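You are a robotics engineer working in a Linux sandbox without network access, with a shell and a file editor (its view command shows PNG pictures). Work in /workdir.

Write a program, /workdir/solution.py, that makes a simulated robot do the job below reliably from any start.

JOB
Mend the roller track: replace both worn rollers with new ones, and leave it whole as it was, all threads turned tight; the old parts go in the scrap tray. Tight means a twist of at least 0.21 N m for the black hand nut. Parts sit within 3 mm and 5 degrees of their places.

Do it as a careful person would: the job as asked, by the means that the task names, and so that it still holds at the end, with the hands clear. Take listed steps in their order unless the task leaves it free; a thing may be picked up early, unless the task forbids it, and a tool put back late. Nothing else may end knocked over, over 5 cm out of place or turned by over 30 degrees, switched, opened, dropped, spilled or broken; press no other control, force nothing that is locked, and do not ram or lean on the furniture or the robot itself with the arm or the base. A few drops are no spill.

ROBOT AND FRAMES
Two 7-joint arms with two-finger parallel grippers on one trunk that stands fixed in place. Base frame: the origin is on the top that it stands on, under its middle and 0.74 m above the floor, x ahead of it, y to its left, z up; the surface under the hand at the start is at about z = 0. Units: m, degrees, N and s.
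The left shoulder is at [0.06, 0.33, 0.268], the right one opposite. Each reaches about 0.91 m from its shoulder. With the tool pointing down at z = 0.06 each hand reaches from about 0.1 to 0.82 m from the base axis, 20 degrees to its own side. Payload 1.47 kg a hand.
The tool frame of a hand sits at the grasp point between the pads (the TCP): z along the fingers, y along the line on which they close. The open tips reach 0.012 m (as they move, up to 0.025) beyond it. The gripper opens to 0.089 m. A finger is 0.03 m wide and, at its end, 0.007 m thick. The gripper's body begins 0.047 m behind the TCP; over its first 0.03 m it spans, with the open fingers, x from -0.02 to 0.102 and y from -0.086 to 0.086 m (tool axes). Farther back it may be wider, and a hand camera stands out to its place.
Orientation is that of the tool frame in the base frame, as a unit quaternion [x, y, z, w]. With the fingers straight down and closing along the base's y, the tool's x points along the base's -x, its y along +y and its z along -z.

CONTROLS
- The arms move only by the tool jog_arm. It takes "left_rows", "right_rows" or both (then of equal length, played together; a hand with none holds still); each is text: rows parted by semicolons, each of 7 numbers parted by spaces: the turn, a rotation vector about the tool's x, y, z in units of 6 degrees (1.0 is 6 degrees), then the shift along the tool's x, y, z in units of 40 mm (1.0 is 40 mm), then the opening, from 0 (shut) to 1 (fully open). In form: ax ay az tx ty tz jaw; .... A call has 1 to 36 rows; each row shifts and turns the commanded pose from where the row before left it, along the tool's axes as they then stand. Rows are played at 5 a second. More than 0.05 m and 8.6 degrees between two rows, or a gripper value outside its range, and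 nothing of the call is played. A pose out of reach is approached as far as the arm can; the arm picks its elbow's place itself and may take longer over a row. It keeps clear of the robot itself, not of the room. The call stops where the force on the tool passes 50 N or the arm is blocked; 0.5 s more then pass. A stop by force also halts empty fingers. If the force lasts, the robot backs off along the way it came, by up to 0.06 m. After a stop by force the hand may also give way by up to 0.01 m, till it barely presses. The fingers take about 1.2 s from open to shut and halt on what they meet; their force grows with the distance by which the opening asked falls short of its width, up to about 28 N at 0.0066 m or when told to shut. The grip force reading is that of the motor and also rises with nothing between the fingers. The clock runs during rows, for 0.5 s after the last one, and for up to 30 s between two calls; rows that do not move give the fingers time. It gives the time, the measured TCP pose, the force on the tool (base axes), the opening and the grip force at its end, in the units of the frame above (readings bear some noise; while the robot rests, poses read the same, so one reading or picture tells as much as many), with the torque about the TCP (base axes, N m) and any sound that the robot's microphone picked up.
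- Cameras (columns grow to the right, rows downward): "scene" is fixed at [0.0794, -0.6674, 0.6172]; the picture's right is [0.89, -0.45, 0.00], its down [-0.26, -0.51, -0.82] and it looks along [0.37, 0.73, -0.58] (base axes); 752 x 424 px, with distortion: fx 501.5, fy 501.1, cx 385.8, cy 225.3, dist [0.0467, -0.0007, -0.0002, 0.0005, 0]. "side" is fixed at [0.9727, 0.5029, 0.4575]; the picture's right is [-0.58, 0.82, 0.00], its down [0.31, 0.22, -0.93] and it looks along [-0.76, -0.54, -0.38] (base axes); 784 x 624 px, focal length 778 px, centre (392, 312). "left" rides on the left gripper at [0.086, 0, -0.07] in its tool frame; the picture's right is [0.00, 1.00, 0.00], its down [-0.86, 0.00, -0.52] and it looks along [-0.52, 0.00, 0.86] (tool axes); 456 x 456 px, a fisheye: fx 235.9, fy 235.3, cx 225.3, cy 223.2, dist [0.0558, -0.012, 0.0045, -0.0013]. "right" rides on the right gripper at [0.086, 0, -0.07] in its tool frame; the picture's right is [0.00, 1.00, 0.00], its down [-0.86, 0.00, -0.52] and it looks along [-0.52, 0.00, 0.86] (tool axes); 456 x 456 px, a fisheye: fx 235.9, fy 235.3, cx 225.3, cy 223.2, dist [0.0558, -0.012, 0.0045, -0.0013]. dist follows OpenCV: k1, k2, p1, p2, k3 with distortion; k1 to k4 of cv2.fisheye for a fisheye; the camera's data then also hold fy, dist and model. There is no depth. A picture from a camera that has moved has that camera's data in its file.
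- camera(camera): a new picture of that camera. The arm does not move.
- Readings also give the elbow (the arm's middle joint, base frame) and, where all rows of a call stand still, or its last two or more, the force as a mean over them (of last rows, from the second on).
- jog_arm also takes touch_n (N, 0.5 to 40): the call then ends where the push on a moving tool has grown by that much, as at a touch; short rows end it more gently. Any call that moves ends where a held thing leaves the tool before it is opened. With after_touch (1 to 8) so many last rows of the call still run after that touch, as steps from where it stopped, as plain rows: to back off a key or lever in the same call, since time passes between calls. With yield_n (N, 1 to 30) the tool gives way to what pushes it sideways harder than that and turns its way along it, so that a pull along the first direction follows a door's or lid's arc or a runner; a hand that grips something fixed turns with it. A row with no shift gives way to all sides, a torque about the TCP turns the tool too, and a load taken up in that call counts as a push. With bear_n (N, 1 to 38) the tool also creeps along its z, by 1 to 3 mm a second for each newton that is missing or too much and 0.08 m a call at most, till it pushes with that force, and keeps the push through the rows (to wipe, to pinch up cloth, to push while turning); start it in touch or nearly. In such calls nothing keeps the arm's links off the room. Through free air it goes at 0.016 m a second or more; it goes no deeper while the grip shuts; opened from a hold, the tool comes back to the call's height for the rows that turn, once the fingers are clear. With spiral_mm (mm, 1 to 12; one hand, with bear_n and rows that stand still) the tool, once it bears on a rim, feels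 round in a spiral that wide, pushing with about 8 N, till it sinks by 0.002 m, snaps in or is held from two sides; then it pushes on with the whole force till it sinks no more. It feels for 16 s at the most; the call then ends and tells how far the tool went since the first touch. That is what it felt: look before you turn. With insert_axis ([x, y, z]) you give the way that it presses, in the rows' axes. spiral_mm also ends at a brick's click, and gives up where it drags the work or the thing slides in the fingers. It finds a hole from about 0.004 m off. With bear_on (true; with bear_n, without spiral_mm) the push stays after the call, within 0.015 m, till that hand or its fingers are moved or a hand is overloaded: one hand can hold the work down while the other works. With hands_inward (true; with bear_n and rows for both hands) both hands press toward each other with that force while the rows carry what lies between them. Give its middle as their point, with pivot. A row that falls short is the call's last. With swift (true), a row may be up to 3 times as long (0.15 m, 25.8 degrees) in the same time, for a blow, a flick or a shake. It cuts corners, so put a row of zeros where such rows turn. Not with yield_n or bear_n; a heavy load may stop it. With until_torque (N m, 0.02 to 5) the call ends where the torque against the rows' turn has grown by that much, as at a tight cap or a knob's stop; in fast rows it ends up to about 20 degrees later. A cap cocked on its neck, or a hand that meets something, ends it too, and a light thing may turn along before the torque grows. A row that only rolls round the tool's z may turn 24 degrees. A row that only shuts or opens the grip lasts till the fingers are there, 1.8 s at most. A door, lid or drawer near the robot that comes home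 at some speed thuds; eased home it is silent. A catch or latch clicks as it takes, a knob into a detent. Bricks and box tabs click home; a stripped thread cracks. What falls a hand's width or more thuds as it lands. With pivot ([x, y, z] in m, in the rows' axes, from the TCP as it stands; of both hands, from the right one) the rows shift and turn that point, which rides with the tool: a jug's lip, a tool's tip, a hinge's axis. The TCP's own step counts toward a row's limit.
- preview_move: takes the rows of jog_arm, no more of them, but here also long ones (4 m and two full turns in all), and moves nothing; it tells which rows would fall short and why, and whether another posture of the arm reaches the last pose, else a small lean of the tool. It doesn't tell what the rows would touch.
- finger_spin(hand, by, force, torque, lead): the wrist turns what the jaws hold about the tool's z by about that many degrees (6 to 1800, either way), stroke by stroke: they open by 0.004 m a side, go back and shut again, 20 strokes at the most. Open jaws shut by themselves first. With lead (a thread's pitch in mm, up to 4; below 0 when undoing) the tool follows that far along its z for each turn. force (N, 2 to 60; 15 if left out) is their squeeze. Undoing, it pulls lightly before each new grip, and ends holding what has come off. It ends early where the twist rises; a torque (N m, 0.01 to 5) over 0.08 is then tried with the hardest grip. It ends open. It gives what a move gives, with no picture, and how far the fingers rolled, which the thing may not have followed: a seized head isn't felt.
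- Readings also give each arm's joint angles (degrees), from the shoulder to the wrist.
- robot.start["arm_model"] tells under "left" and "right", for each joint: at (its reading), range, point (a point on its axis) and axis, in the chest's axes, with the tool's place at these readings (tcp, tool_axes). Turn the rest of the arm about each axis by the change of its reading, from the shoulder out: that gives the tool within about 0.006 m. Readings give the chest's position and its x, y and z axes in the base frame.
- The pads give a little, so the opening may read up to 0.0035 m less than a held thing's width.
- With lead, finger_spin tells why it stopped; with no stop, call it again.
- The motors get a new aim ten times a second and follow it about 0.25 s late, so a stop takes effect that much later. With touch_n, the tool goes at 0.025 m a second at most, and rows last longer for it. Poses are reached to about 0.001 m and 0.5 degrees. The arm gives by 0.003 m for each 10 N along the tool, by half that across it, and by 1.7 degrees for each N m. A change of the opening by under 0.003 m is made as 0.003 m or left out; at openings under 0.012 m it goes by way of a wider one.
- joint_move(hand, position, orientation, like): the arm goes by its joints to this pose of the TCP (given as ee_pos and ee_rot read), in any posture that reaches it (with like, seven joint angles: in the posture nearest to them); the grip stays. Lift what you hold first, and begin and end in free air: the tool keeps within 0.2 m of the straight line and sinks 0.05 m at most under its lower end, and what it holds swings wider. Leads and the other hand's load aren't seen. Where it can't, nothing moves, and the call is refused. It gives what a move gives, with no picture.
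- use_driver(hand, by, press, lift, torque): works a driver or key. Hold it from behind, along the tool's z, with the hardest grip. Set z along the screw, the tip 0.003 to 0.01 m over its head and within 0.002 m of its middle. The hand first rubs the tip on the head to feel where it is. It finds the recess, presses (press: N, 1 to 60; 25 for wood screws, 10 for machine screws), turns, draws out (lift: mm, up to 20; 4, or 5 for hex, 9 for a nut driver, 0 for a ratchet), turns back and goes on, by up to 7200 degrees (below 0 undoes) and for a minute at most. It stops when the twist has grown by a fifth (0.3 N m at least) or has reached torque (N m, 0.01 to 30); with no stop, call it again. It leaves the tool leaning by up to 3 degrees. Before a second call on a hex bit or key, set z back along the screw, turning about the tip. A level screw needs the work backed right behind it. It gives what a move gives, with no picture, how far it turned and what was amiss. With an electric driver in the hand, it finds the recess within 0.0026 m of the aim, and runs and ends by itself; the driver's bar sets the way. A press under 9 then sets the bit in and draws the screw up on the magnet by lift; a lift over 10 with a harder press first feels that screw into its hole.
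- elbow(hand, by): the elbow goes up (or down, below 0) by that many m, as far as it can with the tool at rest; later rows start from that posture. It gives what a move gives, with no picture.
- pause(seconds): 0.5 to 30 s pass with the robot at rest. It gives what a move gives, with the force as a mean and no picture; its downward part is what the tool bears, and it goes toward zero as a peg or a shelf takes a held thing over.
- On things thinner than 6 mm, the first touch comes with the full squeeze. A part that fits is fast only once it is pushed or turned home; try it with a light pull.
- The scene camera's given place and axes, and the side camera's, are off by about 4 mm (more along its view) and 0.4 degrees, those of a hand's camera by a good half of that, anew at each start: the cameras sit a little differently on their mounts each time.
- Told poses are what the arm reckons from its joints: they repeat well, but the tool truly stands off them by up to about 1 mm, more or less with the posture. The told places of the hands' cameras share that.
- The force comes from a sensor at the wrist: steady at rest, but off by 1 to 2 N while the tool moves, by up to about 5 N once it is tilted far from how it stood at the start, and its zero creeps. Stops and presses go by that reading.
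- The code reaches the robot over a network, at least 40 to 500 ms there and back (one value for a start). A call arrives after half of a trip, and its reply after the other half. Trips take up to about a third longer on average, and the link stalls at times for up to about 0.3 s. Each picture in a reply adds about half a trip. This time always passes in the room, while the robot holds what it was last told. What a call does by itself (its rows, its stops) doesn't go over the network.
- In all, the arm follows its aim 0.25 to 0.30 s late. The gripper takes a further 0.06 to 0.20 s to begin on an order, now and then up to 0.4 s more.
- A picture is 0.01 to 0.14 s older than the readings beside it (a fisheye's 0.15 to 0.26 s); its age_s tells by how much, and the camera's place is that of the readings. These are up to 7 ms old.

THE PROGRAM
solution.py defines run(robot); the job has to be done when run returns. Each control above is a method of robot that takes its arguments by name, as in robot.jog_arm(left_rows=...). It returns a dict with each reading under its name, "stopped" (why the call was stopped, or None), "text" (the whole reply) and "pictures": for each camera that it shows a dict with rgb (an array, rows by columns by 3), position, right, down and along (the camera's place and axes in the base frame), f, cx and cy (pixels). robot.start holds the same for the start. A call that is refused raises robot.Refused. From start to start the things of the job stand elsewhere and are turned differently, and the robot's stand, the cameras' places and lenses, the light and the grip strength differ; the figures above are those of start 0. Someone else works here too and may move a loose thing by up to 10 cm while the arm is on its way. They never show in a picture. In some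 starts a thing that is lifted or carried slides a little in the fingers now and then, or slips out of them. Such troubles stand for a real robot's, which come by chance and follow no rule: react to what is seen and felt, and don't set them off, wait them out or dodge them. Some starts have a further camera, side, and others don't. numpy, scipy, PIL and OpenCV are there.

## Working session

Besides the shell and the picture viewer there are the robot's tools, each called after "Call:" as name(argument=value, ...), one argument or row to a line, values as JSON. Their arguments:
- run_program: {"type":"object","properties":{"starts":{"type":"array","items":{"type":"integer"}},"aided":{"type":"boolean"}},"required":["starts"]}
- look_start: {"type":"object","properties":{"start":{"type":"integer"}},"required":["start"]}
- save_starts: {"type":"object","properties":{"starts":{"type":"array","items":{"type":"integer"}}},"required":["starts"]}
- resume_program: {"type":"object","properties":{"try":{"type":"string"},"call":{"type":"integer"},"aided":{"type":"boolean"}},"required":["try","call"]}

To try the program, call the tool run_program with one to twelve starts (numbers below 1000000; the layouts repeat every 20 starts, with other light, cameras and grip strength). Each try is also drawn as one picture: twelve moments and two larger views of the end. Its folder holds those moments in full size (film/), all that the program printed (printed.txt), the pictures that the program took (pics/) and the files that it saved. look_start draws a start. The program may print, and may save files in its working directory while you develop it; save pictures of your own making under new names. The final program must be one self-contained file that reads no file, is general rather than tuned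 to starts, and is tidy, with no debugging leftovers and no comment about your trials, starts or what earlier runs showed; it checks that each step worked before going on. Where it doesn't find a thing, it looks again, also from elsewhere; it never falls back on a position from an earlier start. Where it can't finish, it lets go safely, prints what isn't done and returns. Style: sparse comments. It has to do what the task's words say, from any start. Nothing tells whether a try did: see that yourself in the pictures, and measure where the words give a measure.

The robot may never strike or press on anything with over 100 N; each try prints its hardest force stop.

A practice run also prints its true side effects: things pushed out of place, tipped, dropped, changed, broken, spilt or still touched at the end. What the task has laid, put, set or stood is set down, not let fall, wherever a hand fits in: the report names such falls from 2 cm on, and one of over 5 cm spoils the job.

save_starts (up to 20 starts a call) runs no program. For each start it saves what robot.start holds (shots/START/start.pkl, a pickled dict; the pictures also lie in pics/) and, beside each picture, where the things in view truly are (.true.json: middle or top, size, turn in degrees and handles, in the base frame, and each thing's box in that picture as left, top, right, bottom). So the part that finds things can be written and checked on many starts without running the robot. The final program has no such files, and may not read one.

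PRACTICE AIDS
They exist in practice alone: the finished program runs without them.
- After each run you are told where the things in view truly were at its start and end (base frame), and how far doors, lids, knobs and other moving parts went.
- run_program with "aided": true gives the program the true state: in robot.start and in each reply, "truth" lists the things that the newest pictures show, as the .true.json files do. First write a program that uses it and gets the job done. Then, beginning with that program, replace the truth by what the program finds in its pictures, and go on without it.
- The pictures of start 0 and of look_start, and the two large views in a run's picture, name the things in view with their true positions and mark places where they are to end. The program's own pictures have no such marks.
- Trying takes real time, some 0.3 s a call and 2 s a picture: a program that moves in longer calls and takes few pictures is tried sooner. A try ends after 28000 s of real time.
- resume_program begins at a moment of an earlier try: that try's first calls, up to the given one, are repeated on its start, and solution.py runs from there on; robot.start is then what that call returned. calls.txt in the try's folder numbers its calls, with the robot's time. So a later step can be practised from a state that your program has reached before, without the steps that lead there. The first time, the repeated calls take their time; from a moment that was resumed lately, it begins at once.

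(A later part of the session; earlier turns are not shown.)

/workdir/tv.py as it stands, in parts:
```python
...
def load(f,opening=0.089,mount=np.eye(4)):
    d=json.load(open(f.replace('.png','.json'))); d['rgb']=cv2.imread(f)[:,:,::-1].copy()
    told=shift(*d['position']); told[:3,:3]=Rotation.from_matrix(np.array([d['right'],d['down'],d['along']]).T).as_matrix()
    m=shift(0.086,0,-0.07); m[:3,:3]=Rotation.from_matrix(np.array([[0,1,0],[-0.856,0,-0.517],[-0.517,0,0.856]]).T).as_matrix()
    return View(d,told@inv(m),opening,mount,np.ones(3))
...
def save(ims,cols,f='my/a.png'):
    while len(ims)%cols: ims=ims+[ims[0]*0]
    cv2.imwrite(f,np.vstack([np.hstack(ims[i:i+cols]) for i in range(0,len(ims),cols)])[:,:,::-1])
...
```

Call:
run_program(
  starts=[100,101,102,103,104,105,106,107,108,109],
)

```text
start 100: the program ran to its end; ended at 1233 s after 358 calls; force stops 0; side effects: none; picture: runs/024_start100/film.png
truly, at the start (base frame, m): orange roller middle [0.33, 0.18, 0.046], turned -90.0 degrees; orange roller middle [0.437, 0.354, 0.025], turned -120.0 degrees; orange roller middle [0.33, 0.076, 0.046], turned -90.0 degrees; orange roller middle [0.407, 0.302, 0.025], turned -120.0 degrees; orange roller middle [0.33, -0.028, 0.046], turned -90.0 degrees; orange roller middle [0.33, -0.08, 0.046], turned -90.0 degrees; white guide rail middle [0.271, 0.05, 0.064], turned -90.0 degrees; white guide rail middle [0.389, 0.05, 0.064], turned -90.0 degrees; yellow sensor bridge middle [0.33, 0.05, 0.089], turned -90.0 degrees; black hand nut middle [0.271, 0.05, 0.094], turned -90.0 degrees; black hand nut middle [0.389, 0.05, 0.094], turned -90.0 degrees; worn roller middle [0.33, 0.128, 0.046], turned -90.0 degrees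; worn roller middle [0.33, 0.024, 0.046], turned -90.0 degrees; scrap top [0.247, -0.226, 0.004], turned -85.0 degrees; leaflet middle [0.614, -0.054, 0.133], turned -88.0 degrees; roller cradle middle [0.422, 0.328, 0.014], turned -120.0 degrees
truly, at the end (base frame, m): orange roller middle [0.33, 0.18, 0.046], turned -90.0 degrees; orange roller middle [0.331, 0.024, 0.046], turned -90.0 degrees; orange roller middle [0.33, 0.076, 0.046], turned -90.0 degrees; orange roller middle [0.33, 0.128, 0.046], turned -90.0 degrees; orange roller middle [0.33, -0.028, 0.046], turned -90.0 degrees; orange roller middle [0.33, -0.08, 0.046], turned -90.0 degrees; white guide rail middle [0.271, 0.049, 0.064], turned -90.0 degrees; white guide rail middle [0.389, 0.05, 0.064], turned -90.0 degrees; yellow sensor bridge middle [0.33, 0.05, 0.089], turned -90.0 degrees; black hand nut middle [0.271, 0.05, 0.094], turned -113.0 degrees; black hand nut middle [0.389, 0.05, 0.094], turned -121.0 degrees; worn roller middle [0.245, -0.198, 0.018], turned -85.0 degrees; worn roller middle [0.25, -0.253, 0.018], turned -85.0 degrees; scrap top [0.247, -0.226, 0.004], turned -85.0 degrees
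The track is mended.

start 101: the program ran to its end; ended at 1348 s after 367 calls; force stops 0; side effects: none; picture: runs/024_start101/film.png
truly, at the start (base frame, m): orange roller middle [0.43, 0.13, 0.046], turned -90.0 degrees; orange roller middle [0.506, 0.257, 0.025], turned -100.0 degrees; orange roller middle [0.43, 0.026, 0.046], turned -90.0 degrees; orange roller middle [0.495, 0.198, 0.025], turned -100.0 degrees; orange roller middle [0.43, -0.078, 0.046], turned -90.0 degrees; orange roller middle [0.43, -0.13, 0.046], turned -90.0 degrees; white guide rail middle [0.371, 0.0, 0.064], turned -90.0 degrees; white guide rail middle [0.489, 0.0, 0.064], turned -90.0 degrees; yellow sensor bridge middle [0.43, 0.0, 0.089], turned -90.0 degrees; black hand nut middle [0.371, 0.0, 0.094], turned -90.0 degrees; black hand nut middle [0.489, 0.0, 0.094], turned -90.0 degrees; worn roller middle [0.43, 0.078, 0.046], turned -90.0 degrees; worn roller middle [0.43, -0.026, 0.046], turned -90.0 degrees; scrap top [0.38, -0.324, 0.004], turned -120.0 degrees; roller cradle middle [0.501, 0.228, 0.014], turned -100.0 degrees; scrap tray middle [0.38, -0.324, 0.018], turned -120.0 degrees
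truly, at the end (base frame, m): orange roller middle [0.43, 0.13, 0.046], turned -90.0 degrees; orange roller middle [0.43, -0.026, 0.046], turned -90.0 degrees; orange roller middle [0.43, 0.026, 0.046], turned -90.0 degrees; orange roller middle [0.43, 0.078, 0.046], turned -90.0 degrees; orange roller middle [0.43, -0.078, 0.046], turned -90.0 degrees; orange roller middle [0.43, -0.13, 0.046], turned -90.0 degrees; white guide rail middle [0.371, 0.0, 0.064], turned -90.0 degrees; white guide rail middle [0.49, 0.0, 0.064], turned -90.0 degrees; yellow sensor bridge middle [0.431, 0.0, 0.089], turned -90.0 degrees; black hand nut middle [0.371, 0.0, 0.094], turned -136.0 degrees; black hand nut middle [0.489, 0.0, 0.094], turned -116.0 degrees; worn roller middle [0.364, -0.349, 0.018], turned -119.0 degrees; worn roller middle [0.392, -0.301, 0.018], turned -119.0 degrees; scrap top [0.38, -0.324, 0.004], turned -120.0 degrees
The track is mended.

start 102: the program ran to its end; ended at 1093 s after 373 calls; force stops 0; side effects: none; picture: runs/024_start102/film.png
truly, at the start (base frame, m): orange roller middle [0.43, 0.33, 0.046], turned -90.0 degrees; orange roller middle [0.344, 0.502, 0.025], turned -76.0 degrees; orange roller middle [0.43, 0.226, 0.046], turned -90.0 degrees; orange roller middle [0.359, 0.444, 0.025], turned -76.0 degrees; orange roller middle [0.43, 0.122, 0.046], turned -90.0 degrees; orange roller middle [0.43, 0.07, 0.046], turned -90.0 degrees; white guide rail middle [0.371, 0.2, 0.064], turned -90.0 degrees; white guide rail middle [0.489, 0.2, 0.064], turned -90.0 degrees; yellow sensor bridge middle [0.43, 0.2, 0.089], turned -90.0 degrees; black hand nut middle [0.371, 0.2, 0.094], turned -90.0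 degrees; black hand nut middle [0.489, 0.2, 0.094], turned -90.0 degrees; worn roller middle [0.43, 0.278, 0.046], turned -90.0 degrees; worn roller middle [0.43, 0.174, 0.046], turned -90.0 degrees; scrap top [0.402, -0.097, 0.004], turned -56.0 degrees; scrap tray middle [0.402, -0.097, 0.018], turned -56.0 degrees; roller cradle middle [0.351, 0.473, 0.014], turned -76.0 degrees
truly, at the end (base frame, m): orange roller middle [0.43, 0.33, 0.046], turned -90.0 degrees; orange roller middle [0.43, 0.174, 0.046], turned -90.0 degrees; orange roller middle [0.43, 0.226, 0.046], turned -90.0 degrees; orange roller middle [0.429, 0.278, 0.046], turned -90.0 degrees; orange roller middle [0.43, 0.122, 0.046], turned -90.0 degrees; orange roller middle [0.43, 0.07, 0.046], turned -90.0 degrees; white guide rail middle [0.371, 0.2, 0.064], turned -90.0 degrees; white guide rail middle [0.488, 0.199, 0.064], turned -90.0 degrees; yellow sensor bridge middle [0.431, 0.2, 0.089], turned -90.0 degrees; black hand nut middle [0.317, 0.27, 0.015], turned -147.0 degrees; black hand nut middle [0.304, 0.694, 0.009], turned -82.0 degrees; worn roller middle [0.417, -0.12, 0.018], turned -57.0 degrees; worn roller middle [0.387, -0.073, 0.018], turned -56.0 degrees; scrap top [0.402, -0.097, 0.004], turned -56.0 degrees; roller cradle middle [0.351, 0.473, 0.014], turned -76.0 degrees; leaflet middle [0.688, 0.258, 0.133], turned -80.0 degrees
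While trying to tighten the near nut: the near nut has slipped out of the fingers
While trying to tighten the near nut: something is in the way of the fingers at the near nut
While trying to tighten the near nut: something is in the way of the fingers at the near nut
While trying to tighten the near nut: something is in the way of the fingers at the near nut
While trying to tighten the near nut: something is in the way of the fingers at the near nut
While trying to tighten the near nut: something is in the way of the fingers at the near nut
Not done: tighten the near nut; tighten the far nut; check the finished track

start 103: the program ran to its end; ended at 1286 s after 367 calls; force stops 0; side effects: none; picture: runs/024_start103/film.png
truly, at the start (base frame, m): orange roller middle [0.38, 0.18, 0.046], turned -90.0 degrees; orange roller middle [0.419, 0.342, 0.025], turned -94.0 degrees; orange roller middle [0.38, 0.076, 0.046], turned -90.0 degrees; orange roller middle [0.414, 0.282, 0.025], turned -94.0 degrees; orange roller middle [0.38, -0.028, 0.046], turned -90.0 degrees; orange roller middle [0.38, -0.08, 0.046], turned -90.0 degrees; white guide rail middle [0.321, 0.05, 0.064], turned -90.0 degrees; white guide rail middle [0.439, 0.05, 0.064], turned -90.0 degrees; yellow sensor bridge middle [0.38, 0.05, 0.089], turned -90.0 degrees; black hand nut middle [0.321, 0.05, 0.094], turned -90.0 degrees; black hand nut middle [0.439, 0.05, 0.094], turned -90.0 degrees; worn roller middle [0.38, 0.128, 0.046], turned -90.0 degrees; worn roller middle [0.38, 0.024, 0.046], turned -90.0 degrees; scrap top [0.334, -0.221, 0.004], turned -112.0 degrees; scrap tray middle [0.334, -0.221, 0.018], turned -112.0 degrees; roller cradle middle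 [0.416, 0.312, 0.014], turned -94.0 degrees
truly, at the end (base frame, m): orange roller middle [0.38, 0.18, 0.046], turned -90.0 degrees; orange roller middle [0.381, 0.024, 0.046], turned -90.0 degrees; orange roller middle [0.38, 0.076, 0.046], turned -90.0 degrees; orange roller middle [0.38, 0.128, 0.046], turned -90.0 degrees; orange roller middle [0.38, -0.028, 0.046], turned -90.0 degrees; orange roller middle [0.38, -0.08, 0.046], turned -90.0 degrees; white guide rail middle [0.322, 0.049, 0.064], turned -90.0 degrees; white guide rail middle [0.439, 0.049, 0.064], turned -90.0 degrees; yellow sensor bridge middle [0.381, 0.05, 0.089], turned -90.0 degrees; black hand nut middle [0.321, 0.05, 0.094], turned -114.0 degrees; black hand nut middle [0.439, 0.05, 0.094], turned -121.0 degrees; worn roller middle [0.344, -0.195, 0.018], turned -112.0 degrees; worn roller middle [0.324, -0.247, 0.018], turned -112.0 degrees; scrap top [0.334, -0.221, 0.004], turned -112.0 degrees
The track is mended.

start 104: the program ran to its end; ended at 1308 s after 368 calls; force stops 0; side effects: none; picture: runs/024_start104/film.png
truly, at the start (base frame, m): orange roller middle [0.43, 0.18, 0.046], turned -90.0 degrees; orange roller middle [0.331, 0.323, 0.025], turned -104.0 degrees; orange roller middle [0.43, 0.076, 0.046], turned -90.0 degrees; orange roller middle [0.316, 0.265, 0.025], turned -104.0 degrees; orange roller middle [0.43, -0.028, 0.046], turned -90.0 degrees; orange roller middle [0.43, -0.08, 0.046], turned -90.0 degrees; white guide rail middle [0.371, 0.05, 0.064], turned -90.0 degrees; white guide rail middle [0.489, 0.05, 0.064], turned -90.0 degrees; yellow sensor bridge middle [0.43, 0.05, 0.089], turned -90.0 degrees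; black hand nut middle [0.371, 0.05, 0.094], turned -90.0 degrees; black hand nut middle [0.489, 0.05, 0.094], turned -90.0 degrees; worn roller middle [0.43, 0.128, 0.046], turned -90.0 degrees; worn roller middle [0.43, 0.024, 0.046], turned -90.0 degrees; scrap top [0.345, -0.236, 0.004], turned -114.0 degrees; roller cradle middle [0.324, 0.294, 0.014], turned -104.0 degrees; scrap tray middle [0.345, -0.236, 0.018], turned -114.0 degrees
truly, at the end (base frame, m): orange roller middle [0.43, 0.18, 0.046], turned -90.0 degrees; orange roller middle [0.431, 0.128, 0.046], turned -90.0 degrees; orange roller middle [0.43, 0.076, 0.046], turned -90.0 degrees; orange roller middle [0.431, 0.024, 0.046], turned -90.0 degrees; orange roller middle [0.43, -0.028, 0.046], turned -90.0 degrees; orange roller middle [0.43, -0.08, 0.046], turned -90.0 degrees; white guide rail middle [0.371, 0.049, 0.064], turned -90.0 degrees; white guide rail middle [0.489, 0.05, 0.064], turned -90.0 degrees; yellow sensor bridge middle [0.431, 0.05, 0.089], turned -90.0 degrees; black hand nut middle [0.371, 0.05, 0.094], turned -127.0 degrees; black hand nut middle [0.489, 0.05, 0.094], turned -126.0 degrees; worn roller middle [0.357, -0.21, 0.018], turned -115.0 degrees; worn roller middle [0.333, -0.26, 0.018], turned -114.0 degrees; scrap top [0.345, -0.236, 0.004], turned -114.0 degrees
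The track is mended.

start 105: the program ran to its end; ended at 1357 s after 368 calls; force stops 0; side effects: none; picture: runs/024_start105/film.png
truly, at the start (base frame, m): orange roller middle [0.38, 0.28, 0.046], turned -90.0 degrees; orange roller middle [0.386, 0.488, 0.025], turned -109.0 degrees; orange roller middle [0.38, 0.176, 0.046], turned -90.0 degrees; orange roller middle [0.366, 0.431, 0.025], turned -109.0 degrees; orange roller middle [0.38, 0.072, 0.046], turned -90.0 degrees; orange roller middle [0.38, 0.02, 0.046], turned -90.0 degrees; white guide rail middle [0.321, 0.15, 0.064], turned -90.0 degrees; white guide rail middle [0.439, 0.15, 0.064], turned -90.0 degrees; yellow sensor bridge middle [0.38, 0.15, 0.089], turned -90.0 degrees; black hand nut middle [0.321, 0.15, 0.094], turned -90.0 degrees; black hand nut middle [0.439, 0.15, 0.094], turned -90.0 degrees; worn roller middle [0.38, 0.228, 0.046], turned -90.0 degrees; worn roller middle [0.38, 0.124, 0.046], turned -90.0 degrees; scrap top [0.326, -0.155, 0.004], turned -80.0 degrees; scrap tray middle [0.326, -0.155, 0.018], turned -80.0 degrees; roller cradle middle [0.376, 0.46, 0.014], turned -109.0 degrees
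truly, at the end (base frame, m): orange roller middle [0.38, 0.28, 0.046], turned -90.0 degrees; orange roller middle [0.38, 0.124, 0.046], turned -90.0 degrees; orange roller middle [0.38, 0.176, 0.046], turned -90.0 degrees; orange roller middle [0.379, 0.228, 0.046], turned -90.0 degrees; orange roller middle [0.38, 0.072, 0.046], turned -90.0 degrees; orange roller middle [0.38, 0.02, 0.046], turned -90.0 degrees; white guide rail middle [0.322, 0.15, 0.064], turned -90.0 degrees; white guide rail middle [0.439, 0.149, 0.064], turned -90.0 degrees; yellow sensor bridge middle [0.381, 0.15, 0.089], turned -90.0 degrees; black hand nut middle [0.321, 0.15, 0.094], turned -119.0 degrees; black hand nut middle [0.439, 0.15, 0.094], turned -145.0 degrees; worn roller middle [0.322, -0.127, 0.018], turned -80.0 degrees; worn roller middle [0.331, -0.182, 0.018], turned -80.0 degrees; scrap top [0.326, -0.155, 0.004], turned -80.0 degrees; roller cradle middle [0.376, 0.46, 0.014], turned -109.0 degrees
The track is mended.

start 106: the program ran to its end; ended at 1266 s after 365 calls; force stops 0; side effects: none; picture: runs/024_start106/film.png
truly, at the start (base frame, m): orange roller middle [0.33, 0.18, 0.046], turned -90.0 degrees; orange roller middle [0.242, 0.36, 0.025], turned -76.0 degrees; orange roller middle [0.33, 0.076, 0.046], turned -90.0 degrees; orange roller middle [0.257, 0.302, 0.025], turned -76.0 degrees; orange roller middle [0.33, -0.028, 0.046], turned -90.0 degrees; orange roller middle [0.33, -0.08, 0.046], turned -90.0 degrees; white guide rail middle [0.271, 0.05, 0.064], turned -90.0 degrees; white guide rail middle [0.389, 0.05, 0.064], turned -90.0 degrees; yellow sensor bridge middle [0.33, 0.05, 0.089], turned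 -90.0 degrees; black hand nut middle [0.271, 0.05, 0.094], turned -90.0 degrees; black hand nut middle [0.389, 0.05, 0.094], turned -90.0 degrees; worn roller middle [0.33, 0.128, 0.046], turned -90.0 degrees; worn roller middle [0.33, 0.024, 0.046], turned -90.0 degrees; scrap top [0.267, -0.23, 0.004], turned -96.0 degrees; leaflet middle [0.582, 0.021, 0.133], turned -92.0 degrees; scrap tray middle [0.267, -0.23, 0.018], turned -96.0 degrees
truly, at the end (base frame, m): orange roller middle [0.33, 0.18, 0.046], turned -90.0 degrees; orange roller middle [0.33, 0.024, 0.046], turned -90.0 degrees; orange roller middle [0.33, 0.076, 0.046], turned -90.0 degrees; orange roller middle [0.331, 0.128, 0.046], turned -90.0 degrees; orange roller middle [0.33, -0.028, 0.046], turned -90.0 degrees; orange roller middle [0.33, -0.08, 0.046], turned -90.0 degrees; white guide rail middle [0.271, 0.049, 0.064], turned -90.0 degrees; white guide rail middle [0.389, 0.05, 0.064], turned -90.0 degrees; yellow sensor bridge middle [0.329, 0.05, 0.089], turned -90.0 degrees; black hand nut middle [0.271, 0.05, 0.094], turned -132.0 degrees; black hand nut middle [0.389, 0.05, 0.094], turned -115.0 degrees; worn roller middle [0.265, -0.258, 0.018], turned -96.0 degrees; worn roller middle [0.27, -0.203, 0.018], turned -96.0 degrees; scrap top [0.267, -0.23, 0.004], turned -96.0 degrees; roller cradle middle [0.25, 0.331, 0.014], turned -76.0 degrees
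The track is mended.

start 107: the program ran to its end; ended at 1276 s after 370 calls; force stops 0; side effects: none; picture: runs/024_start107/film.png
truly, at the start (base frame, m): orange roller middle [0.38, 0.28, 0.046], turned -90.0 degrees; orange roller middle [0.432, 0.475, 0.025], turned -95.0 degrees; orange roller middle [0.38, 0.176, 0.046], turned -90.0 degrees; orange roller middle [0.427, 0.415, 0.025], turned -95.0 degrees; orange roller middle [0.38, 0.072, 0.046], turned -90.0 degrees; orange roller middle [0.38, 0.02, 0.046], turned -90.0 degrees; white guide rail middle [0.321, 0.15, 0.064], turned -90.0 degrees; white guide rail middle [0.439, 0.15, 0.064], turned -90.0 degrees; yellow sensor bridge middle [0.38, 0.15, 0.089], turned -90.0 degrees; black hand nut middle [0.321, 0.15, 0.094], turned -90.0 degrees; black hand nut middle [0.439, 0.15, 0.094], turned -90.0 degrees; worn roller middle [0.38, 0.228, 0.046], turned -90.0 degrees; worn roller middle [0.38, 0.124, 0.046], turned -90.0 degrees; scrap top [0.46, -0.131, 0.004], turned -80.0 degrees; scrap tray middle [0.46, -0.131, 0.018], turned -80.0 degrees; roller cradle middle [0.429, 0.445, 0.014], turned -95.0 degrees
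truly, at the end (base frame, m): orange roller middle [0.38, 0.28, 0.046], turned -90.0 degrees; orange roller middle [0.38, 0.228, 0.046], turned -90.0 degrees; orange roller middle [0.38, 0.176, 0.046], turned -90.0 degrees; orange roller middle [0.381, 0.124, 0.046], turned -90.0 degrees; orange roller middle [0.38, 0.072, 0.046], turned -90.0 degrees; orange roller middle [0.38, 0.02, 0.046], turned -90.0 degrees; white guide rail middle [0.321, 0.149, 0.064], turned -90.0 degrees; white guide rail middle [0.438, 0.151, 0.064], turned -90.0 degrees; yellow sensor bridge middle [0.38, 0.15, 0.089], turned -90.0 degrees; black hand nut middle [0.321, 0.15, 0.094], turned -133.0 degrees; black hand nut middle [0.439, 0.15, 0.094], turned -116.0 degrees; worn roller middle [0.455, -0.104, 0.018], turned -79.0 degrees; worn roller middle [0.465, -0.16, 0.018], turned -80.0 degrees; scrap top [0.46, -0.131, 0.004], turned -80.0 degrees; roller cradle middle [0.429, 0.445, 0.014], turned -95.0 degrees
The track is mended.

start 108: the program ran to its end; ended at 1385 s after 392 calls; force stops 0; side effects: none; picture: runs/024_start108/film.png
truly, at the start (base frame, m): orange roller middle [0.43, 0.18, 0.046], turned -90.0 degrees; orange roller middle [0.515, 0.352, 0.025], turned -116.0 degrees; orange roller middle [0.43, 0.076, 0.046], turned -90.0 degrees; orange roller middle [0.489, 0.298, 0.025], turned -116.0 degrees; orange roller middle [0.43, -0.028, 0.046], turned -90.0 degrees; orange roller middle [0.43, -0.08, 0.046], turned -90.0 degrees; white guide rail middle [0.371, 0.05, 0.064], turned -90.0 degrees; white guide rail middle [0.489, 0.05, 0.064], turned -90.0 degrees; yellow sensor bridge middle [0.43, 0.05, 0.089], turned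 -90.0 degrees; black hand nut middle [0.371, 0.05, 0.094], turned -90.0 degrees; black hand nut middle [0.489, 0.05, 0.094], turned -90.0 degrees; worn roller middle [0.43, 0.128, 0.046], turned -90.0 degrees; worn roller middle [0.43, 0.024, 0.046], turned -90.0 degrees; scrap top [0.424, -0.263, 0.004], turned -71.0 degrees; scrap tray middle [0.424, -0.263, 0.018], turned -71.0 degrees; roller cradle middle [0.502, 0.325, 0.014], turned -116.0 degrees
truly, at the end (base frame, m): orange roller middle [0.43, 0.18, 0.046], turned -90.0 degrees; orange roller middle [0.43, 0.128, 0.046], turned -90.0 degrees; orange roller middle [0.43, 0.076, 0.046], turned -90.0 degrees; orange roller middle [0.43, 0.024, 0.046], turned -90.0 degrees; orange roller middle [0.43, -0.028, 0.046], turned -90.0 degrees; orange roller middle [0.43, -0.08, 0.046], turned -90.0 degrees; white guide rail middle [0.371, 0.05, 0.064], turned -90.0 degrees; white guide rail middle [0.488, 0.049, 0.064], turned -90.0 degrees; yellow sensor bridge middle [0.43, 0.05, 0.089], turned -90.0 degrees; black hand nut middle [0.371, 0.05, 0.094], turned -137.0 degrees; black hand nut middle [0.489, 0.05, 0.094], turned 134.0 degrees; worn roller middle [0.413, -0.235, 0.018], turned -71.0 degrees; worn roller middle [0.432, -0.289, 0.018], turned -71.0 degrees; scrap top [0.424, -0.263, 0.004], turned -71.0 degrees
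While trying to tighten the far nut: the far nut has slipped out of the fingers
The track is mended.

start 109: the program ran to its end; ended at 1328 s after 369 calls; force stops 0; side effects: none; picture: runs/024_start109/film.png
truly, at the start (base frame, m): orange roller middle [0.33, 0.23, 0.046], turned -90.0 degrees; orange roller middle [0.228, 0.432, 0.025], turned -93.0 degrees; orange roller middle [0.33, 0.126, 0.046], turned -90.0 degrees; orange roller middle [0.224, 0.372, 0.025], turned -93.0 degrees; orange roller middle [0.33, 0.022, 0.046], turned -90.0 degrees; orange roller middle [0.33, -0.03, 0.046], turned -90.0 degrees; white guide rail middle [0.271, 0.1, 0.064], turned -90.0 degrees; white guide rail middle [0.389, 0.1, 0.064], turned -90.0 degrees; yellow sensor bridge middle [0.33, 0.1, 0.089], turned -90.0 degrees; black hand nut middle [0.271, 0.1, 0.094], turned -90.0 degrees; black hand nut middle [0.389, 0.1, 0.094], turned -90.0 degrees; worn roller middle [0.33, 0.178, 0.046], turned -90.0 degrees; worn roller middle [0.33, 0.074, 0.046], turned -90.0 degrees; scrap top [0.266, -0.203, 0.004], turned -54.0 degrees; roller cradle middle [0.226, 0.402, 0.014], turned -93.0 degrees; leaflet middle [0.614, 0.069, 0.133], turned -88.0 degrees
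truly, at the end (base frame, m): orange roller middle [0.33, 0.23, 0.046], turned -90.0 degrees; orange roller middle [0.33, 0.178, 0.046], turned -90.0 degrees; orange roller middle [0.33, 0.126, 0.046], turned -90.0 degrees; orange roller middle [0.331, 0.074, 0.046], turned -90.0 degrees; orange roller middle [0.33, 0.022, 0.046], turned -90.0 degrees; orange roller middle [0.33, -0.03, 0.046], turned -90.0 degrees; white guide rail middle [0.271, 0.1, 0.064], turned -90.0 degrees; white guide rail middle [0.389, 0.101, 0.064], turned -90.0 degrees; yellow sensor bridge middle [0.331, 0.1, 0.089], turned -91.0 degrees; black hand nut middle [0.271, 0.1, 0.094], turned -127.0 degrees; black hand nut middle [0.389, 0.1, 0.094], turned -122.0 degrees; worn roller middle [0.283, -0.225, 0.018], turned -54.0 degrees; worn roller middle [0.25, -0.179, 0.018], turned -54.0 degrees; scrap top [0.266, -0.203, 0.004], turned -54.0 degrees; roller cradle middle [0.226, 0.402, 0.014], turned -93.0 degrees
The track is mended.
```

View /workdir/runs/024_start102/film.png

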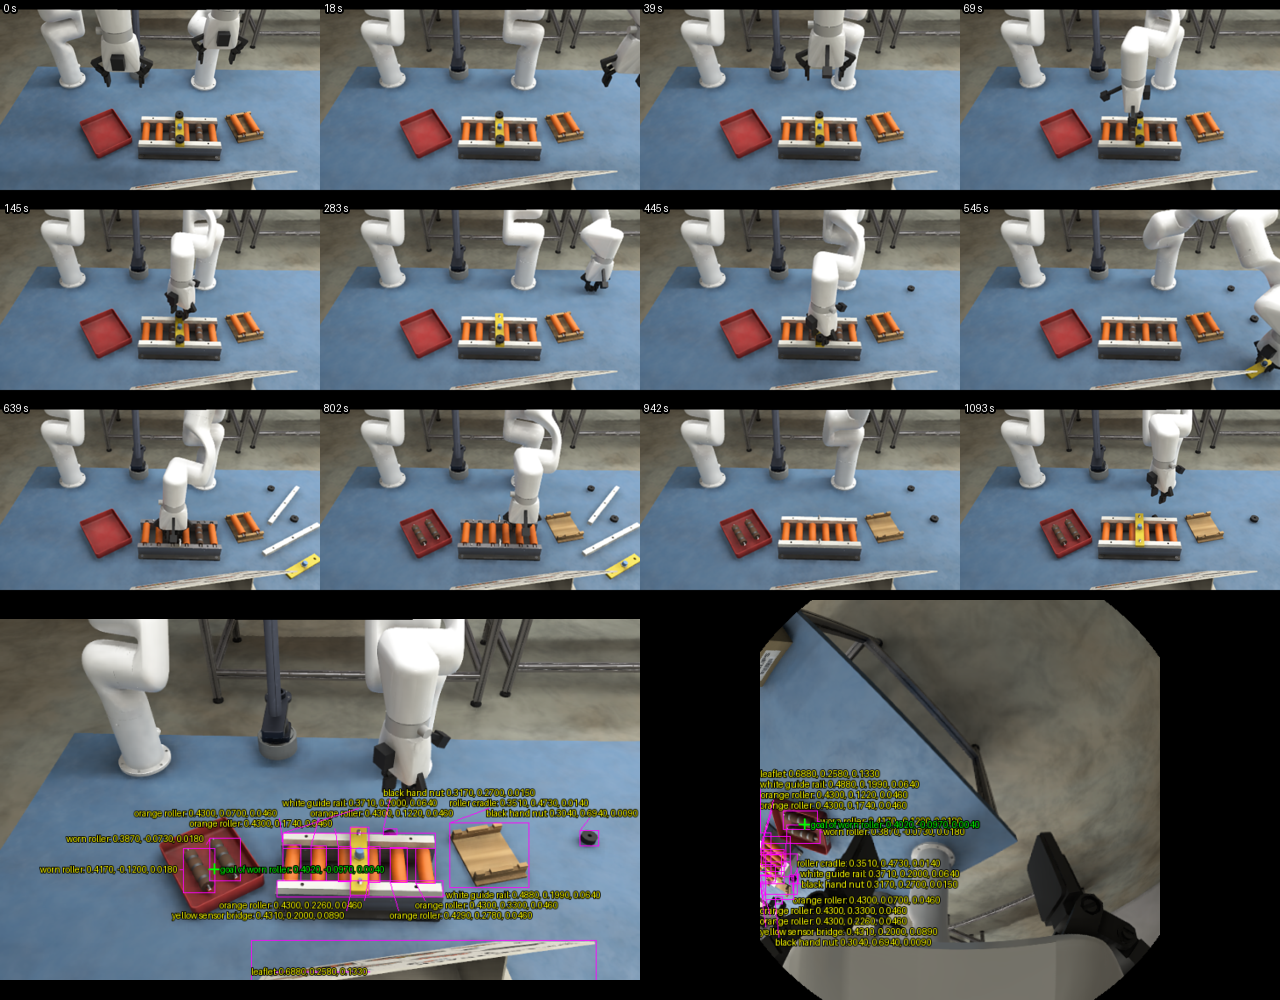

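```bash
cd /workdir && ls runs/024_start102 runs/024_start102/pics | tail -40; tail -90 runs/024_start102/calls.txt | cut -c1-220
```

```text
283_left.json
283_left.png
289_left.json
289_left.png
292_left.json
292_left.png
296_left.json
296_left.png
301_left.json
301_left.png
308_left.json
308_left.png
317_left.json
317_left.png
323_left.json
323_left.png
328_left.json
328_left.png
335_left.json
335_left.png
341_left.json
341_left.png
348_left.json
348_left.png
360_left.json
360_left.png
364_left.json
364_left.png
369_left.json
369_left.png
373_left.json
373_left.png
383_left.json
383_left.png
390_left.json
390_left.png
397_left.json
397_left.png
404_left.json
404_left.png
284 914.1 s jog_arm
285 915.5 s pause
286 916.0 s camera
287 917.4 s elbow
288 918.7 s jog_arm
289 925.6 s jog_arm
290 927.0 s jog_arm
291 928.5 s pause
292 928.9 s camera
293 930.2 s jog_arm
294 932.5 s jog_arm
295 934.4 s jog_arm
296 935.8 s pause
297 936.3 s camera
298 938.9 s jog_arm
299 941.8 s jog_arm
300 946.1 s jog_arm
301 948.1 s jog_arm
302 949.5 s pause
303 949.9 s camera
304 951.5 s jog_arm
305 955.8 s jog_arm
306 957.2 s jog_arm
307 958.5 s jog_arm
308 959.9 s pause
309 960.3 s camera
310 961.8 s elbow
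311 963.4 s jog_arm
312 967.9 s jog_arm
313 969.0 s jog_arm
314 970.3 s jog_arm
315 971.7 s pause
316 972.1 s camera
317 973.5 s jog_arm
318 976.0 s jog_arm
319 977.7 s jog_arm
320 980.0 s jog_arm
321 981.6 s jog_arm
322 985.5 s jog_arm
323 987.0 s jog_arm
324 988.2 s elbow
325 990.1 s jog_arm
326 991.5 s pause
327 991.9 s camera
328 1003.1 s jog_arm
329 1005.0 s jog_arm
330 1006.4 s pause
331 1006.8 s camera
332 1016.0 s jog_arm
333 1017.9 s jog_arm
334 1022.4 s jog_arm
335 1023.8 s pause
336 1024.2 s camera
337 1026.5 s jog_arm
338 1030.7 s jog_arm
339 1032.1 s pause
340 1032.5 s camera
341 1035.2 s jog_arm
342 1040.9 s jog_arm
343 1042.2 s jog_arm
344 1044.6 s jog_arm
345 1047.2 s jog_arm
346 1048.4 s elbow
347 1049.7 s jog_arm
348 1051.2 s pause
349 1051.5 s camera
350 1053.6 s jog_arm
351 1056.1 s jog_arm
352 1058.6 s jog_arm
353 1059.8 s elbow
354 1061.2 s jog_arm
355 1062.6 s pause
356 1063.0 s camera
357 1065.0 s jog_arm
358 1067.6 s jog_arm
359 1070.1 s jog_arm
360 1071.3 s elbow
361 1072.6 s jog_arm
362 1074.0 s pause
363 1074.4 s camera
364 1076.4 s jog_arm
365 1078.8 s jog_arm
366 1081.3 s jog_arm
367 1082.5 s elbow
368 1083.7 s jog_arm
369 1085.2 s pause
370 1085.6 s camera
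371 1087.6 s jog_arm
372 1090.1 s jog_arm
373 1092.7 s jog_arm
```

```bash
cd /workdir && python3 -c "
from PIL import Image
ims=[Image.open(f'runs/024_start102/pics/{n}_left.png') for n in (360,364,369,373,383,390)]
W=Image.new('RGB',(456*3,456*2))
for i,m in enumerate(ims): W.paste(m,((i%3)*456,(i//3)*456))
W.save('v.png')"; cat src/z_dev.py | head -80; cat build.py
```

```text
# ================= development only
import pickle, io, base64, traceback, time
np.set_printoptions(suppress=True, linewidth=250, precision=2)
LOG = open('log.txt', 'w', buffering=1)
def fmt(a):
    if isinstance(a, np.ndarray) and a.shape == (4, 4):
        s = as_six(turn(z=-yaw_of(a)) @ a); return '<%.1f %.1f %.1f | %.1f %.1f %.1f>' % (*(a[:3, 3] * 1000), s[3], s[4], yaw_of(a))
    if isinstance(a, (float, np.floating)): return '%.3f' % a
    if isinstance(a, (list, tuple)): return '[' + ' '.join(fmt(b) for b in a) + ']'
    return str(a)
def note(*a): print('##', *[fmt(b) for b in a], file=LOG)
class Spy:
    def __init__(s, robot, n=0):
        s.r, s.start, s.Refused, s.n = robot, robot.start, robot.Refused, n
    def __getattr__(s, name):
        def call(**k):
            s.n += 1
            try: o = getattr(s.r, name)(**k)
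            except s.r.Refused as e:
                print(s.n, name, 'REFUSED', e, file=LOG); raise
            if name == 'pause': s.last = o; return o
            reply = o
            if name == 'camera': o = {**s.last, **o}
            h = k.get('hand') or k.get('camera') or ('left' if 'left_rows' in k else 'right')
            if h not in ('left', 'right'): h = 'left'
            T = shift(*o[h + '_ee_pos']); T[:3, :3] = Rotation.from_quat(o[h + '_ee_rot']).as_matrix()
            kk = {a: (b.count(';') + 1 if a.endswith('rows') else b) for a, b in k.items() if a not in ('hand', 'camera')}
            x = [l for l in o['text'].split('\n') if not l.startswith(('left', 'right', 'chest', 'time_s', 'stopped'))]
            st = (o['stopped'] or '').replace('the force on the tool changed by as much as was asked', 'TOUCH')
            print(f"{s.n} [{o['time_s']:.0f}] {h[0]} {name[:6]} {','.join(f'{a[-7:]}={b}' for a, b in kk.items())} {fmt(T @ FINGERS_DOWN)} F{o[h + '_force']} M{o[h + '_moment']} w{o[h + '_gripper_width']} g{o[h + '_gripper_force']:.0f} q{np.round(o[h + '_joint angles']).astype(int)[[1, 3, 6]]} {st} {x if x and name != 'camera' else ''}", file=LOG)
            if name == 'camera' and 'truth' in o:
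                print('   TRUE', ' '.join(f"{t['name'].split()[-1] if 'worn' not in t['name'] else 'worn'}{[round(c * 1000) for c in t['centre']]}@{t['yaw']:.0f}/{t['tilt']}" for t in o['truth'] if 'centre' in t), file=LOG)
            return reply
        return call
class P(pickle.Pickler):
    def persistent_id(s, o):
        if isinstance(o, Spy): return 'robot'
        for n, v in globals().items():
            if v is o and (isinstance(v, Kind) or n in ('Job', 'Hand', 'Part', 'Table', 'View')): return n
def _loader(spy):
    class U(pickle.Unpickler):
        def persistent_load(s, n): return spy if n == 'robot' else globals()[n]
    return U
def _dump(job):
    pack = lambda o: (type(o).__name__, dict(o.__dict__))
    objs = {}
    def enc(v):
        if isinstance(v, Spy): return ('@robot',)
        if isinstance(v, Kind): return ('@kind', [n for n, g in globals().items() if g is v][0])
        if type(v).__name__ in ('Job', 'Hand', 'Part', 'Table', 'View'):
            if id(v) not in objs:
                objs[id(v)] = None
                objs[id(v)] = (type(v).__name__, {a: enc(b) for a, b in v.__dict__.items() if not (a == 'points' and isinstance(v, Table))})
            return ('@obj', id(v))
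        if hasattr(v, '__self__') and hasattr(v, '__func__'): return ('@meth', enc(v.__self__), v.__name__)
        if isinstance(v, list): return [enc(a) for a in v]
        if isinstance(v, tuple): return tuple(enc(a) for a in v)
        if isinstance(v, dict): return {a: enc(b) for a, b in v.items()}
        return v
    return enc(job), objs
def _load(data, spy):
    root, objs = data
    made = {i: (Table() if c == 'Table' else object.__new__(globals()[c])) for i, (c, _) in objs.items()}
    def dec(v):
        if isinstance(v, tuple) and v and isinstance(v[0], str) and v[0][:1] == '@':
            return spy if v[0] == '@robot' else globals()[v[1]] if v[0] == '@kind' else made[v[1]] if v[0] == '@obj' else getattr(dec(v[1]), v[2])
        if isinstance(v, list): return [dec(a) for a in v]
        if isinstance(v, tuple): return tuple(dec(a) for a in v)
        if isinstance(v, dict): return {a: dec(b) for a, b in v.items()}
        return v
    for i, (_, d) in objs.items(): made[i].__dict__.update(dec(d))
    return dec(root)
import zlib
RESUME = None
STOP_AT = None
def hook(job): pass
#OPTIONS
_Job, _run = Job, run
"""build.py [final] [resume RUN CALL] [stop TEXT] [hook FILE]"""
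import sys,glob,base64,re
a=sys.argv[1:]
src=''.join(open(f).read() for f in sorted(glob.glob('src/[a-y]_*.py')))
if 'final' in a:
    src=re.sub(r'^ *note\(.*\)\n','',src,flags=re.M)
else:
    opt=''
    if 'resume' in a:
        r,c=a[a.index('resume')+1:a.index('resume')+3]
        opt+=f"RESUME = ({c}, {base64.b64encode(open(f'runs/{r}/ck_{c}.pkl','rb').read())!r})\n"
    if 'stop' in a: opt+=f"STOP_AT = {a[a.index('stop')+1]!r}\n"
    if 'hook' in a: opt+=open(a[a.index('hook')+1]).read()
    src+=open('src/z_dev.py').read().replace('#OPTIONS',opt)
compile(src,'solution.py','exec'); open('solution.py','w').write(src); print(len(src.split('\n')),'lines')
```

View /workdir/v.png

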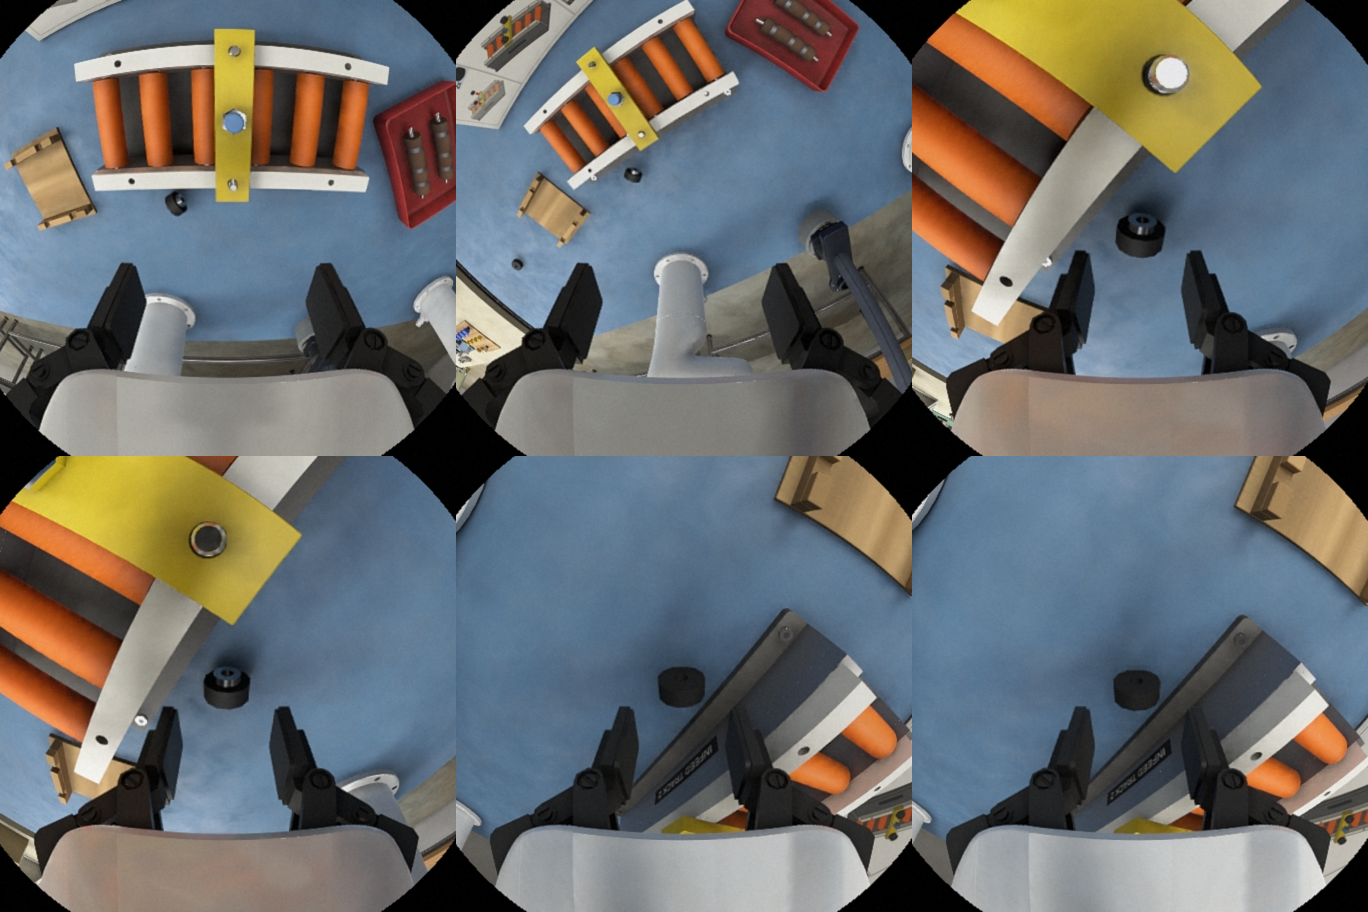

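```bash
cd /workdir && for d in runs/*; do if [ -f $d/printed.txt ] && grep -q "slipped" $d/printed.txt; then echo "$d: $(grep slipped $d/printed.txt | sed 's/While trying to //; s/: the.*//' | tr '\n' ';') n=$(wc -l < $d/printed.txt) -> $(tail -1 $d/printed.txt | cut -c1-50)"; fi; done; ls runs | wc -l; ls; sed -n 80,140p src/z_dev.py
```

```text
runs/011_start18: take off the far rail; n=2 -> The track is mended.
runs/011_start9: take off the bridge; n=2 -> The track is mended.
runs/012_start31: take off the far rail; n=14 -> Not done: scrap the first worn roller; scrap the s
runs/013_start23: take off the near nut; n=13 -> Not done: tighten the near nut; tighten the far nu
runs/017_start28: take off the bridge; n=6 -> The track is mended.
runs/023_start43: fit the far rail; n=2 -> The track is mended.
runs/024_start102: tighten the near nut; n=7 -> Not done: tighten the near nut; tighten the far nu
runs/024_start108: tighten the far nut; n=2 -> The track is mended.
94
build.py
cal0.py
col0.py
drops.py
hook_carry.py
hook_drop.py
hook_roll.py
lg.sh
lib0.py
mont.py
my
off.py
old
pics
runs
sh.sh
shots
solution.py
src
start0
sub.py
t1.py
t2.py
t3.py
t4.py
t5.py
t6.py
t7.py
t_nut.py
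t_nut2.py
t_nut3.py
t_nut4.py
t_s2.py
t_s3.py
t_s4.py
t_slide.py
t_tray.py
truth.py
tv.py
v.png
vis0.py
_Job, _run = Job, run
class Steps(list):
    def __getitem__(s, i):
        if i == 0 and s.job is not None:
            step = list.__getitem__(s, 0)
            note('STEP', step[0], 'at call', s.job.robot.n, 'cpu', time.process_time())
            open(f'ck_{s.job.robot.n}.pkl', 'wb').write(zlib.compress(pickle.dumps(_dump(s.job))))
            if STOP_AT and STOP_AT in step[0]: raise SystemExit
        return list.__getitem__(s, i)
def run(robot):
    spy = Spy(robot, RESUME[0] if RESUME else 0)
    job = _load(pickle.loads(zlib.decompress(base64.b64decode(RESUME[1]))), spy) if RESUME else _Job(spy)
    job.steps = Steps(job.steps); job.steps.job = job
    init = Job.__init__
    Job.__new__ = lambda c, *a: job if a else object.__new__(c)
    Job.__init__ = lambda s, r: None
    try:
        hook(job)
        _run(spy)
    except SystemExit: pass
    except Exception:
        traceback.print_exc(file=LOG); print(traceback.format_exc()[-600:])
    note('END', [s[0] for s in job.steps][:1])
```

```bash
cd /workdir && python3 - <<'E'
import pickle,glob
f=sorted(glob.glob('shots/*/start.pkl'))[0]
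s=pickle.load(open(f,'rb'))
for j in s['arm_model']['left']['joints'] if 'joints' in s['arm_model']['left'] else s['arm_model']['left']:
    print(j)
E
ls hooks* h_* 2>/dev/null; ls *.py
```

```text
at
range
point
axis
slides
tcp
tool_axes
build.py
cal0.py
col0.py
drops.py
hook_carry.py
hook_drop.py
hook_roll.py
lib0.py
mont.py
off.py
solution.py
sub.py
t1.py
t2.py
t3.py
t4.py
t5.py
t6.py
t7.py
t_nut.py
t_nut2.py
t_nut3.py
t_nut4.py
t_s2.py
t_s3.py
t_s4.py
t_slide.py
t_tray.py
truth.py
tv.py
vis0.py
```

```bash
cd /workdir && cat hook_drop.py hook_carry.py; cat drops.py; cat runs/012_start31/printed.txt runs/013_start23/printed.txt | cut -c1-150; ls runs | tr '\n' ' '; python3 - <<'E'
import pickle,glob
f=sorted(glob.glob('shots/*/start.pkl'))[0]
s=pickle.load(open(f,'rb'))
print(s['arm_model']['left']['range'])
E
```

```text
import random
def hook(job):
    rng = random.Random(str(job.robot.start['left_ee_pos']) + 'SEED')
    done = set()
    def want(phase, part):
        key = (list.__getitem__(job.steps, 0)[0], phase)
        if key in done: return False
        done.add(key)
        return rng.random() < PROB(key[0], phase, part)
    def drop(hand):
        part, hand.load = hand.load, None
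        note('DROP', part.name, hand.pose)
        hand.grip(part.kind.size[1] + 0.008)
        part.pose, part.astray = flat(*hand.pose[:2, 3], part.pose[2, 3], yaw_of(hand.pose)), True
        raise Trouble('test drop')
    rise, down, inh = Hand.rise, Job.touch_down, Job.in_hand
    def my_rise(s, z, step=0.03):
        if s.load and step == 0.008 and want('lift', s.load):
            s.move(at_height(s.aim, s.z + rng.uniform(0.02, 0.034)), 0.008); drop(s)
        rise(s, z, step)
    def my_down(s, hand, part, place):
        if want('down', part):
            hand.lower(shift(z=rng.uniform(0.02, 0.032)) @ place @ inv(part.grip), 0.005); drop(hand)
        return down(s, hand, part, place)
    def my_inh(s, hand, part):
        inh(s, hand, part)
        if apart(hand.pose, part.seat) < 0.06 and want('insert', part): drop(hand)
    Hand.rise, Job.touch_down, Job.in_hand = my_rise, my_down, my_inh
def PROB(step, phase, part): return 0 if 'take off' in step else 0.4
import random
ATTEMPTS = 5
def hook(job):
    rng = random.Random(str(job.robot.start['left_ee_pos']) + 'SEED')
    spy = job.robot; raw = spy.__getattr__('jog_arm'); jog = Hand.jog; counts = {}
    def my_jog(s, poses, **o):
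        part = s.load
        name = list.__getitem__(job.steps, 0)[0]
        if part and not o and apart(poses[-1], s.aim) > 0.12 and len(poses) <= 36 and counts.get(name, 0) < LIMIT(name, part):
            counts[name] = counts.get(name, 0) + 1
            k = len(poses) - 2 if part.kind in NUTS else rng.randrange(len(poses))
            def cut(**kw):
                key = f'{s.side}_rows'; rows = kw[key].split(';')
                rows = rows[:k] + [r.rsplit(' ', 1)[0] + ' %.3f' % ((part.kind.size[1] + 0.006) / 0.089) for r in rows[k:]]
                return raw(**{key: ';'.join(rows)})
            spy.jog_arm = cut; s.load = None
            jog(s, poses[:k + 4]); del spy.jog_arm
            s.jaw = part.kind.size[1] + 0.006
            note('DROP', part.name, k, len(poses), s.pose)
            part.pose, part.astray = flat(*s.pose[:2, 3], part.pose[2, 3], yaw_of(s.pose)), True
            raise Trouble('test drop')
        jog(s, poses, **o)
    Hand.jog = my_jog
def LIMIT(name, part): return 0 if part.kind in NUTS else int(random.Random(name + str(part.seat[0, 3])).random() < 0.25)
import sys,re,glob
for f in sorted(glob.glob(f'runs/{sys.argv[1]}_*/log.txt')):
    L=open(f).read().split('\n'); print('==',f.split('/')[1], [l for l in L if '## END' in l])
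    for i,l in enumerate(L):
        if l.startswith('## DROP') or 'slipped' in l:
            name=re.search(r'nut|bridge|rail|worn|new roller',l).group(0).replace('new ','')
            t=next((x for x in L[i:] if 'TRUE' in x),'')
            T=[x for x in re.findall(name+r'\[.*?\]@\S+',t) if not re.search(r'roller\[\d+, -?\d+, 46\]@-90/90',x)]
            j=next((k for k in range(i+3,len(L)) if re.search('## (DROP|END)',L[k])),len(L)); tr=[x.split(' ',2)[2][-45:] for x in L[i+2:j] if 'TROUBLE' in x and 'test drop' not in x]
            print('  ',re.sub(r' \|.*','>',l[3:]),' '.join(T),len(tr),sorted(set(tr)))
While trying to take off the near nut: test drop
While trying to take off the near nut: test drop
While trying to take off the far nut: test drop
While trying to take off the near rail: test drop
While trying to take off the near rail: test drop
While trying to take off the far rail: the far rail has slipped out of the fingers
While trying to take off the far rail: test drop
While trying to scrap the first worn roller: test drop
While trying to scrap the first worn roller: the first worn roller is not found
While trying to scrap the first worn roller: the first worn roller is not found
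While trying to scrap the first worn roller: the first worn roller is not found
While trying to scrap the first worn roller: the first worn roller is not found
While trying to scrap the first worn roller: the first worn roller is not found
Not done: scrap the first worn roller; scrap the second worn roller; fit the first new roller; fit the second new roller; fit the far rail; fit the ne
While trying to take off the near nut: the near nut has slipped out of the fingers
While trying to scrap the second worn roller: test drop
While trying to scrap the second worn roller: test drop
While trying to fit the first new roller: test drop
While trying to fit the far rail: test drop
While trying to fit the bridge: test drop
While trying to tighten the near nut: the near nut has not become tight
While trying to tighten the near nut: the near nut has not become tight
While trying to tighten the near nut: the near nut has not become tight
While trying to tighten the near nut: the near nut has not become tight
While trying to tighten the near nut: the near nut has not become tight
While trying to tighten the near nut: the near nut has not become tight
Not done: tighten the near nut; tighten the far nut; check the finished track
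002_start4 003_start4 004_start12 004_start2 004_start4 005_start4 006_start0 006_start2 006_start6 007_start2 007_start6 008_start2 008_start6 009_start0 009_start1 009_start3 009_start5 009_start7 009_start8 010_start10 010_start11 010_start13 010_start14 010_start15 010_start16 010_start17 010_start18 010_start19 010_start9 011_start0 011_start1 011_start11 011_start12 011_start13 011_start16 011_start18 011_start4 011_start6 011_start9 012_start12 012_start2 012_start23 012_start25 012_start27 012_start31 013_start12 013_start2 013_start23 013_start25 013_start27 013_start31 014_start12 015_start12 016_start12 016_start22 016_start24 016_start26 016_start28 016_start30 017_start12 017_start22 017_start24 017_start26 017_start28 018_start0 018_start1 018_start10 018_start13 018_start3 018_start9 019_start9 020_start13 021_start0 022_start0 023_start40 023_start41 023_start43 023_start45 023_start47 023_start49 023_start51 023_start53 023_start55 023_start57 024_start100 024_start101 024_start102 024_start103 024_start104 024_start105 024_start106 024_start107 024_start108 024_start109 [[-175.0, 175.0], [-116.0, 118.0], [-175.0, 175.0], [-3.0, 181.0], [-175.0, 175.0], [-95.0, 178.0], [-175.0, 175.0]]
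```

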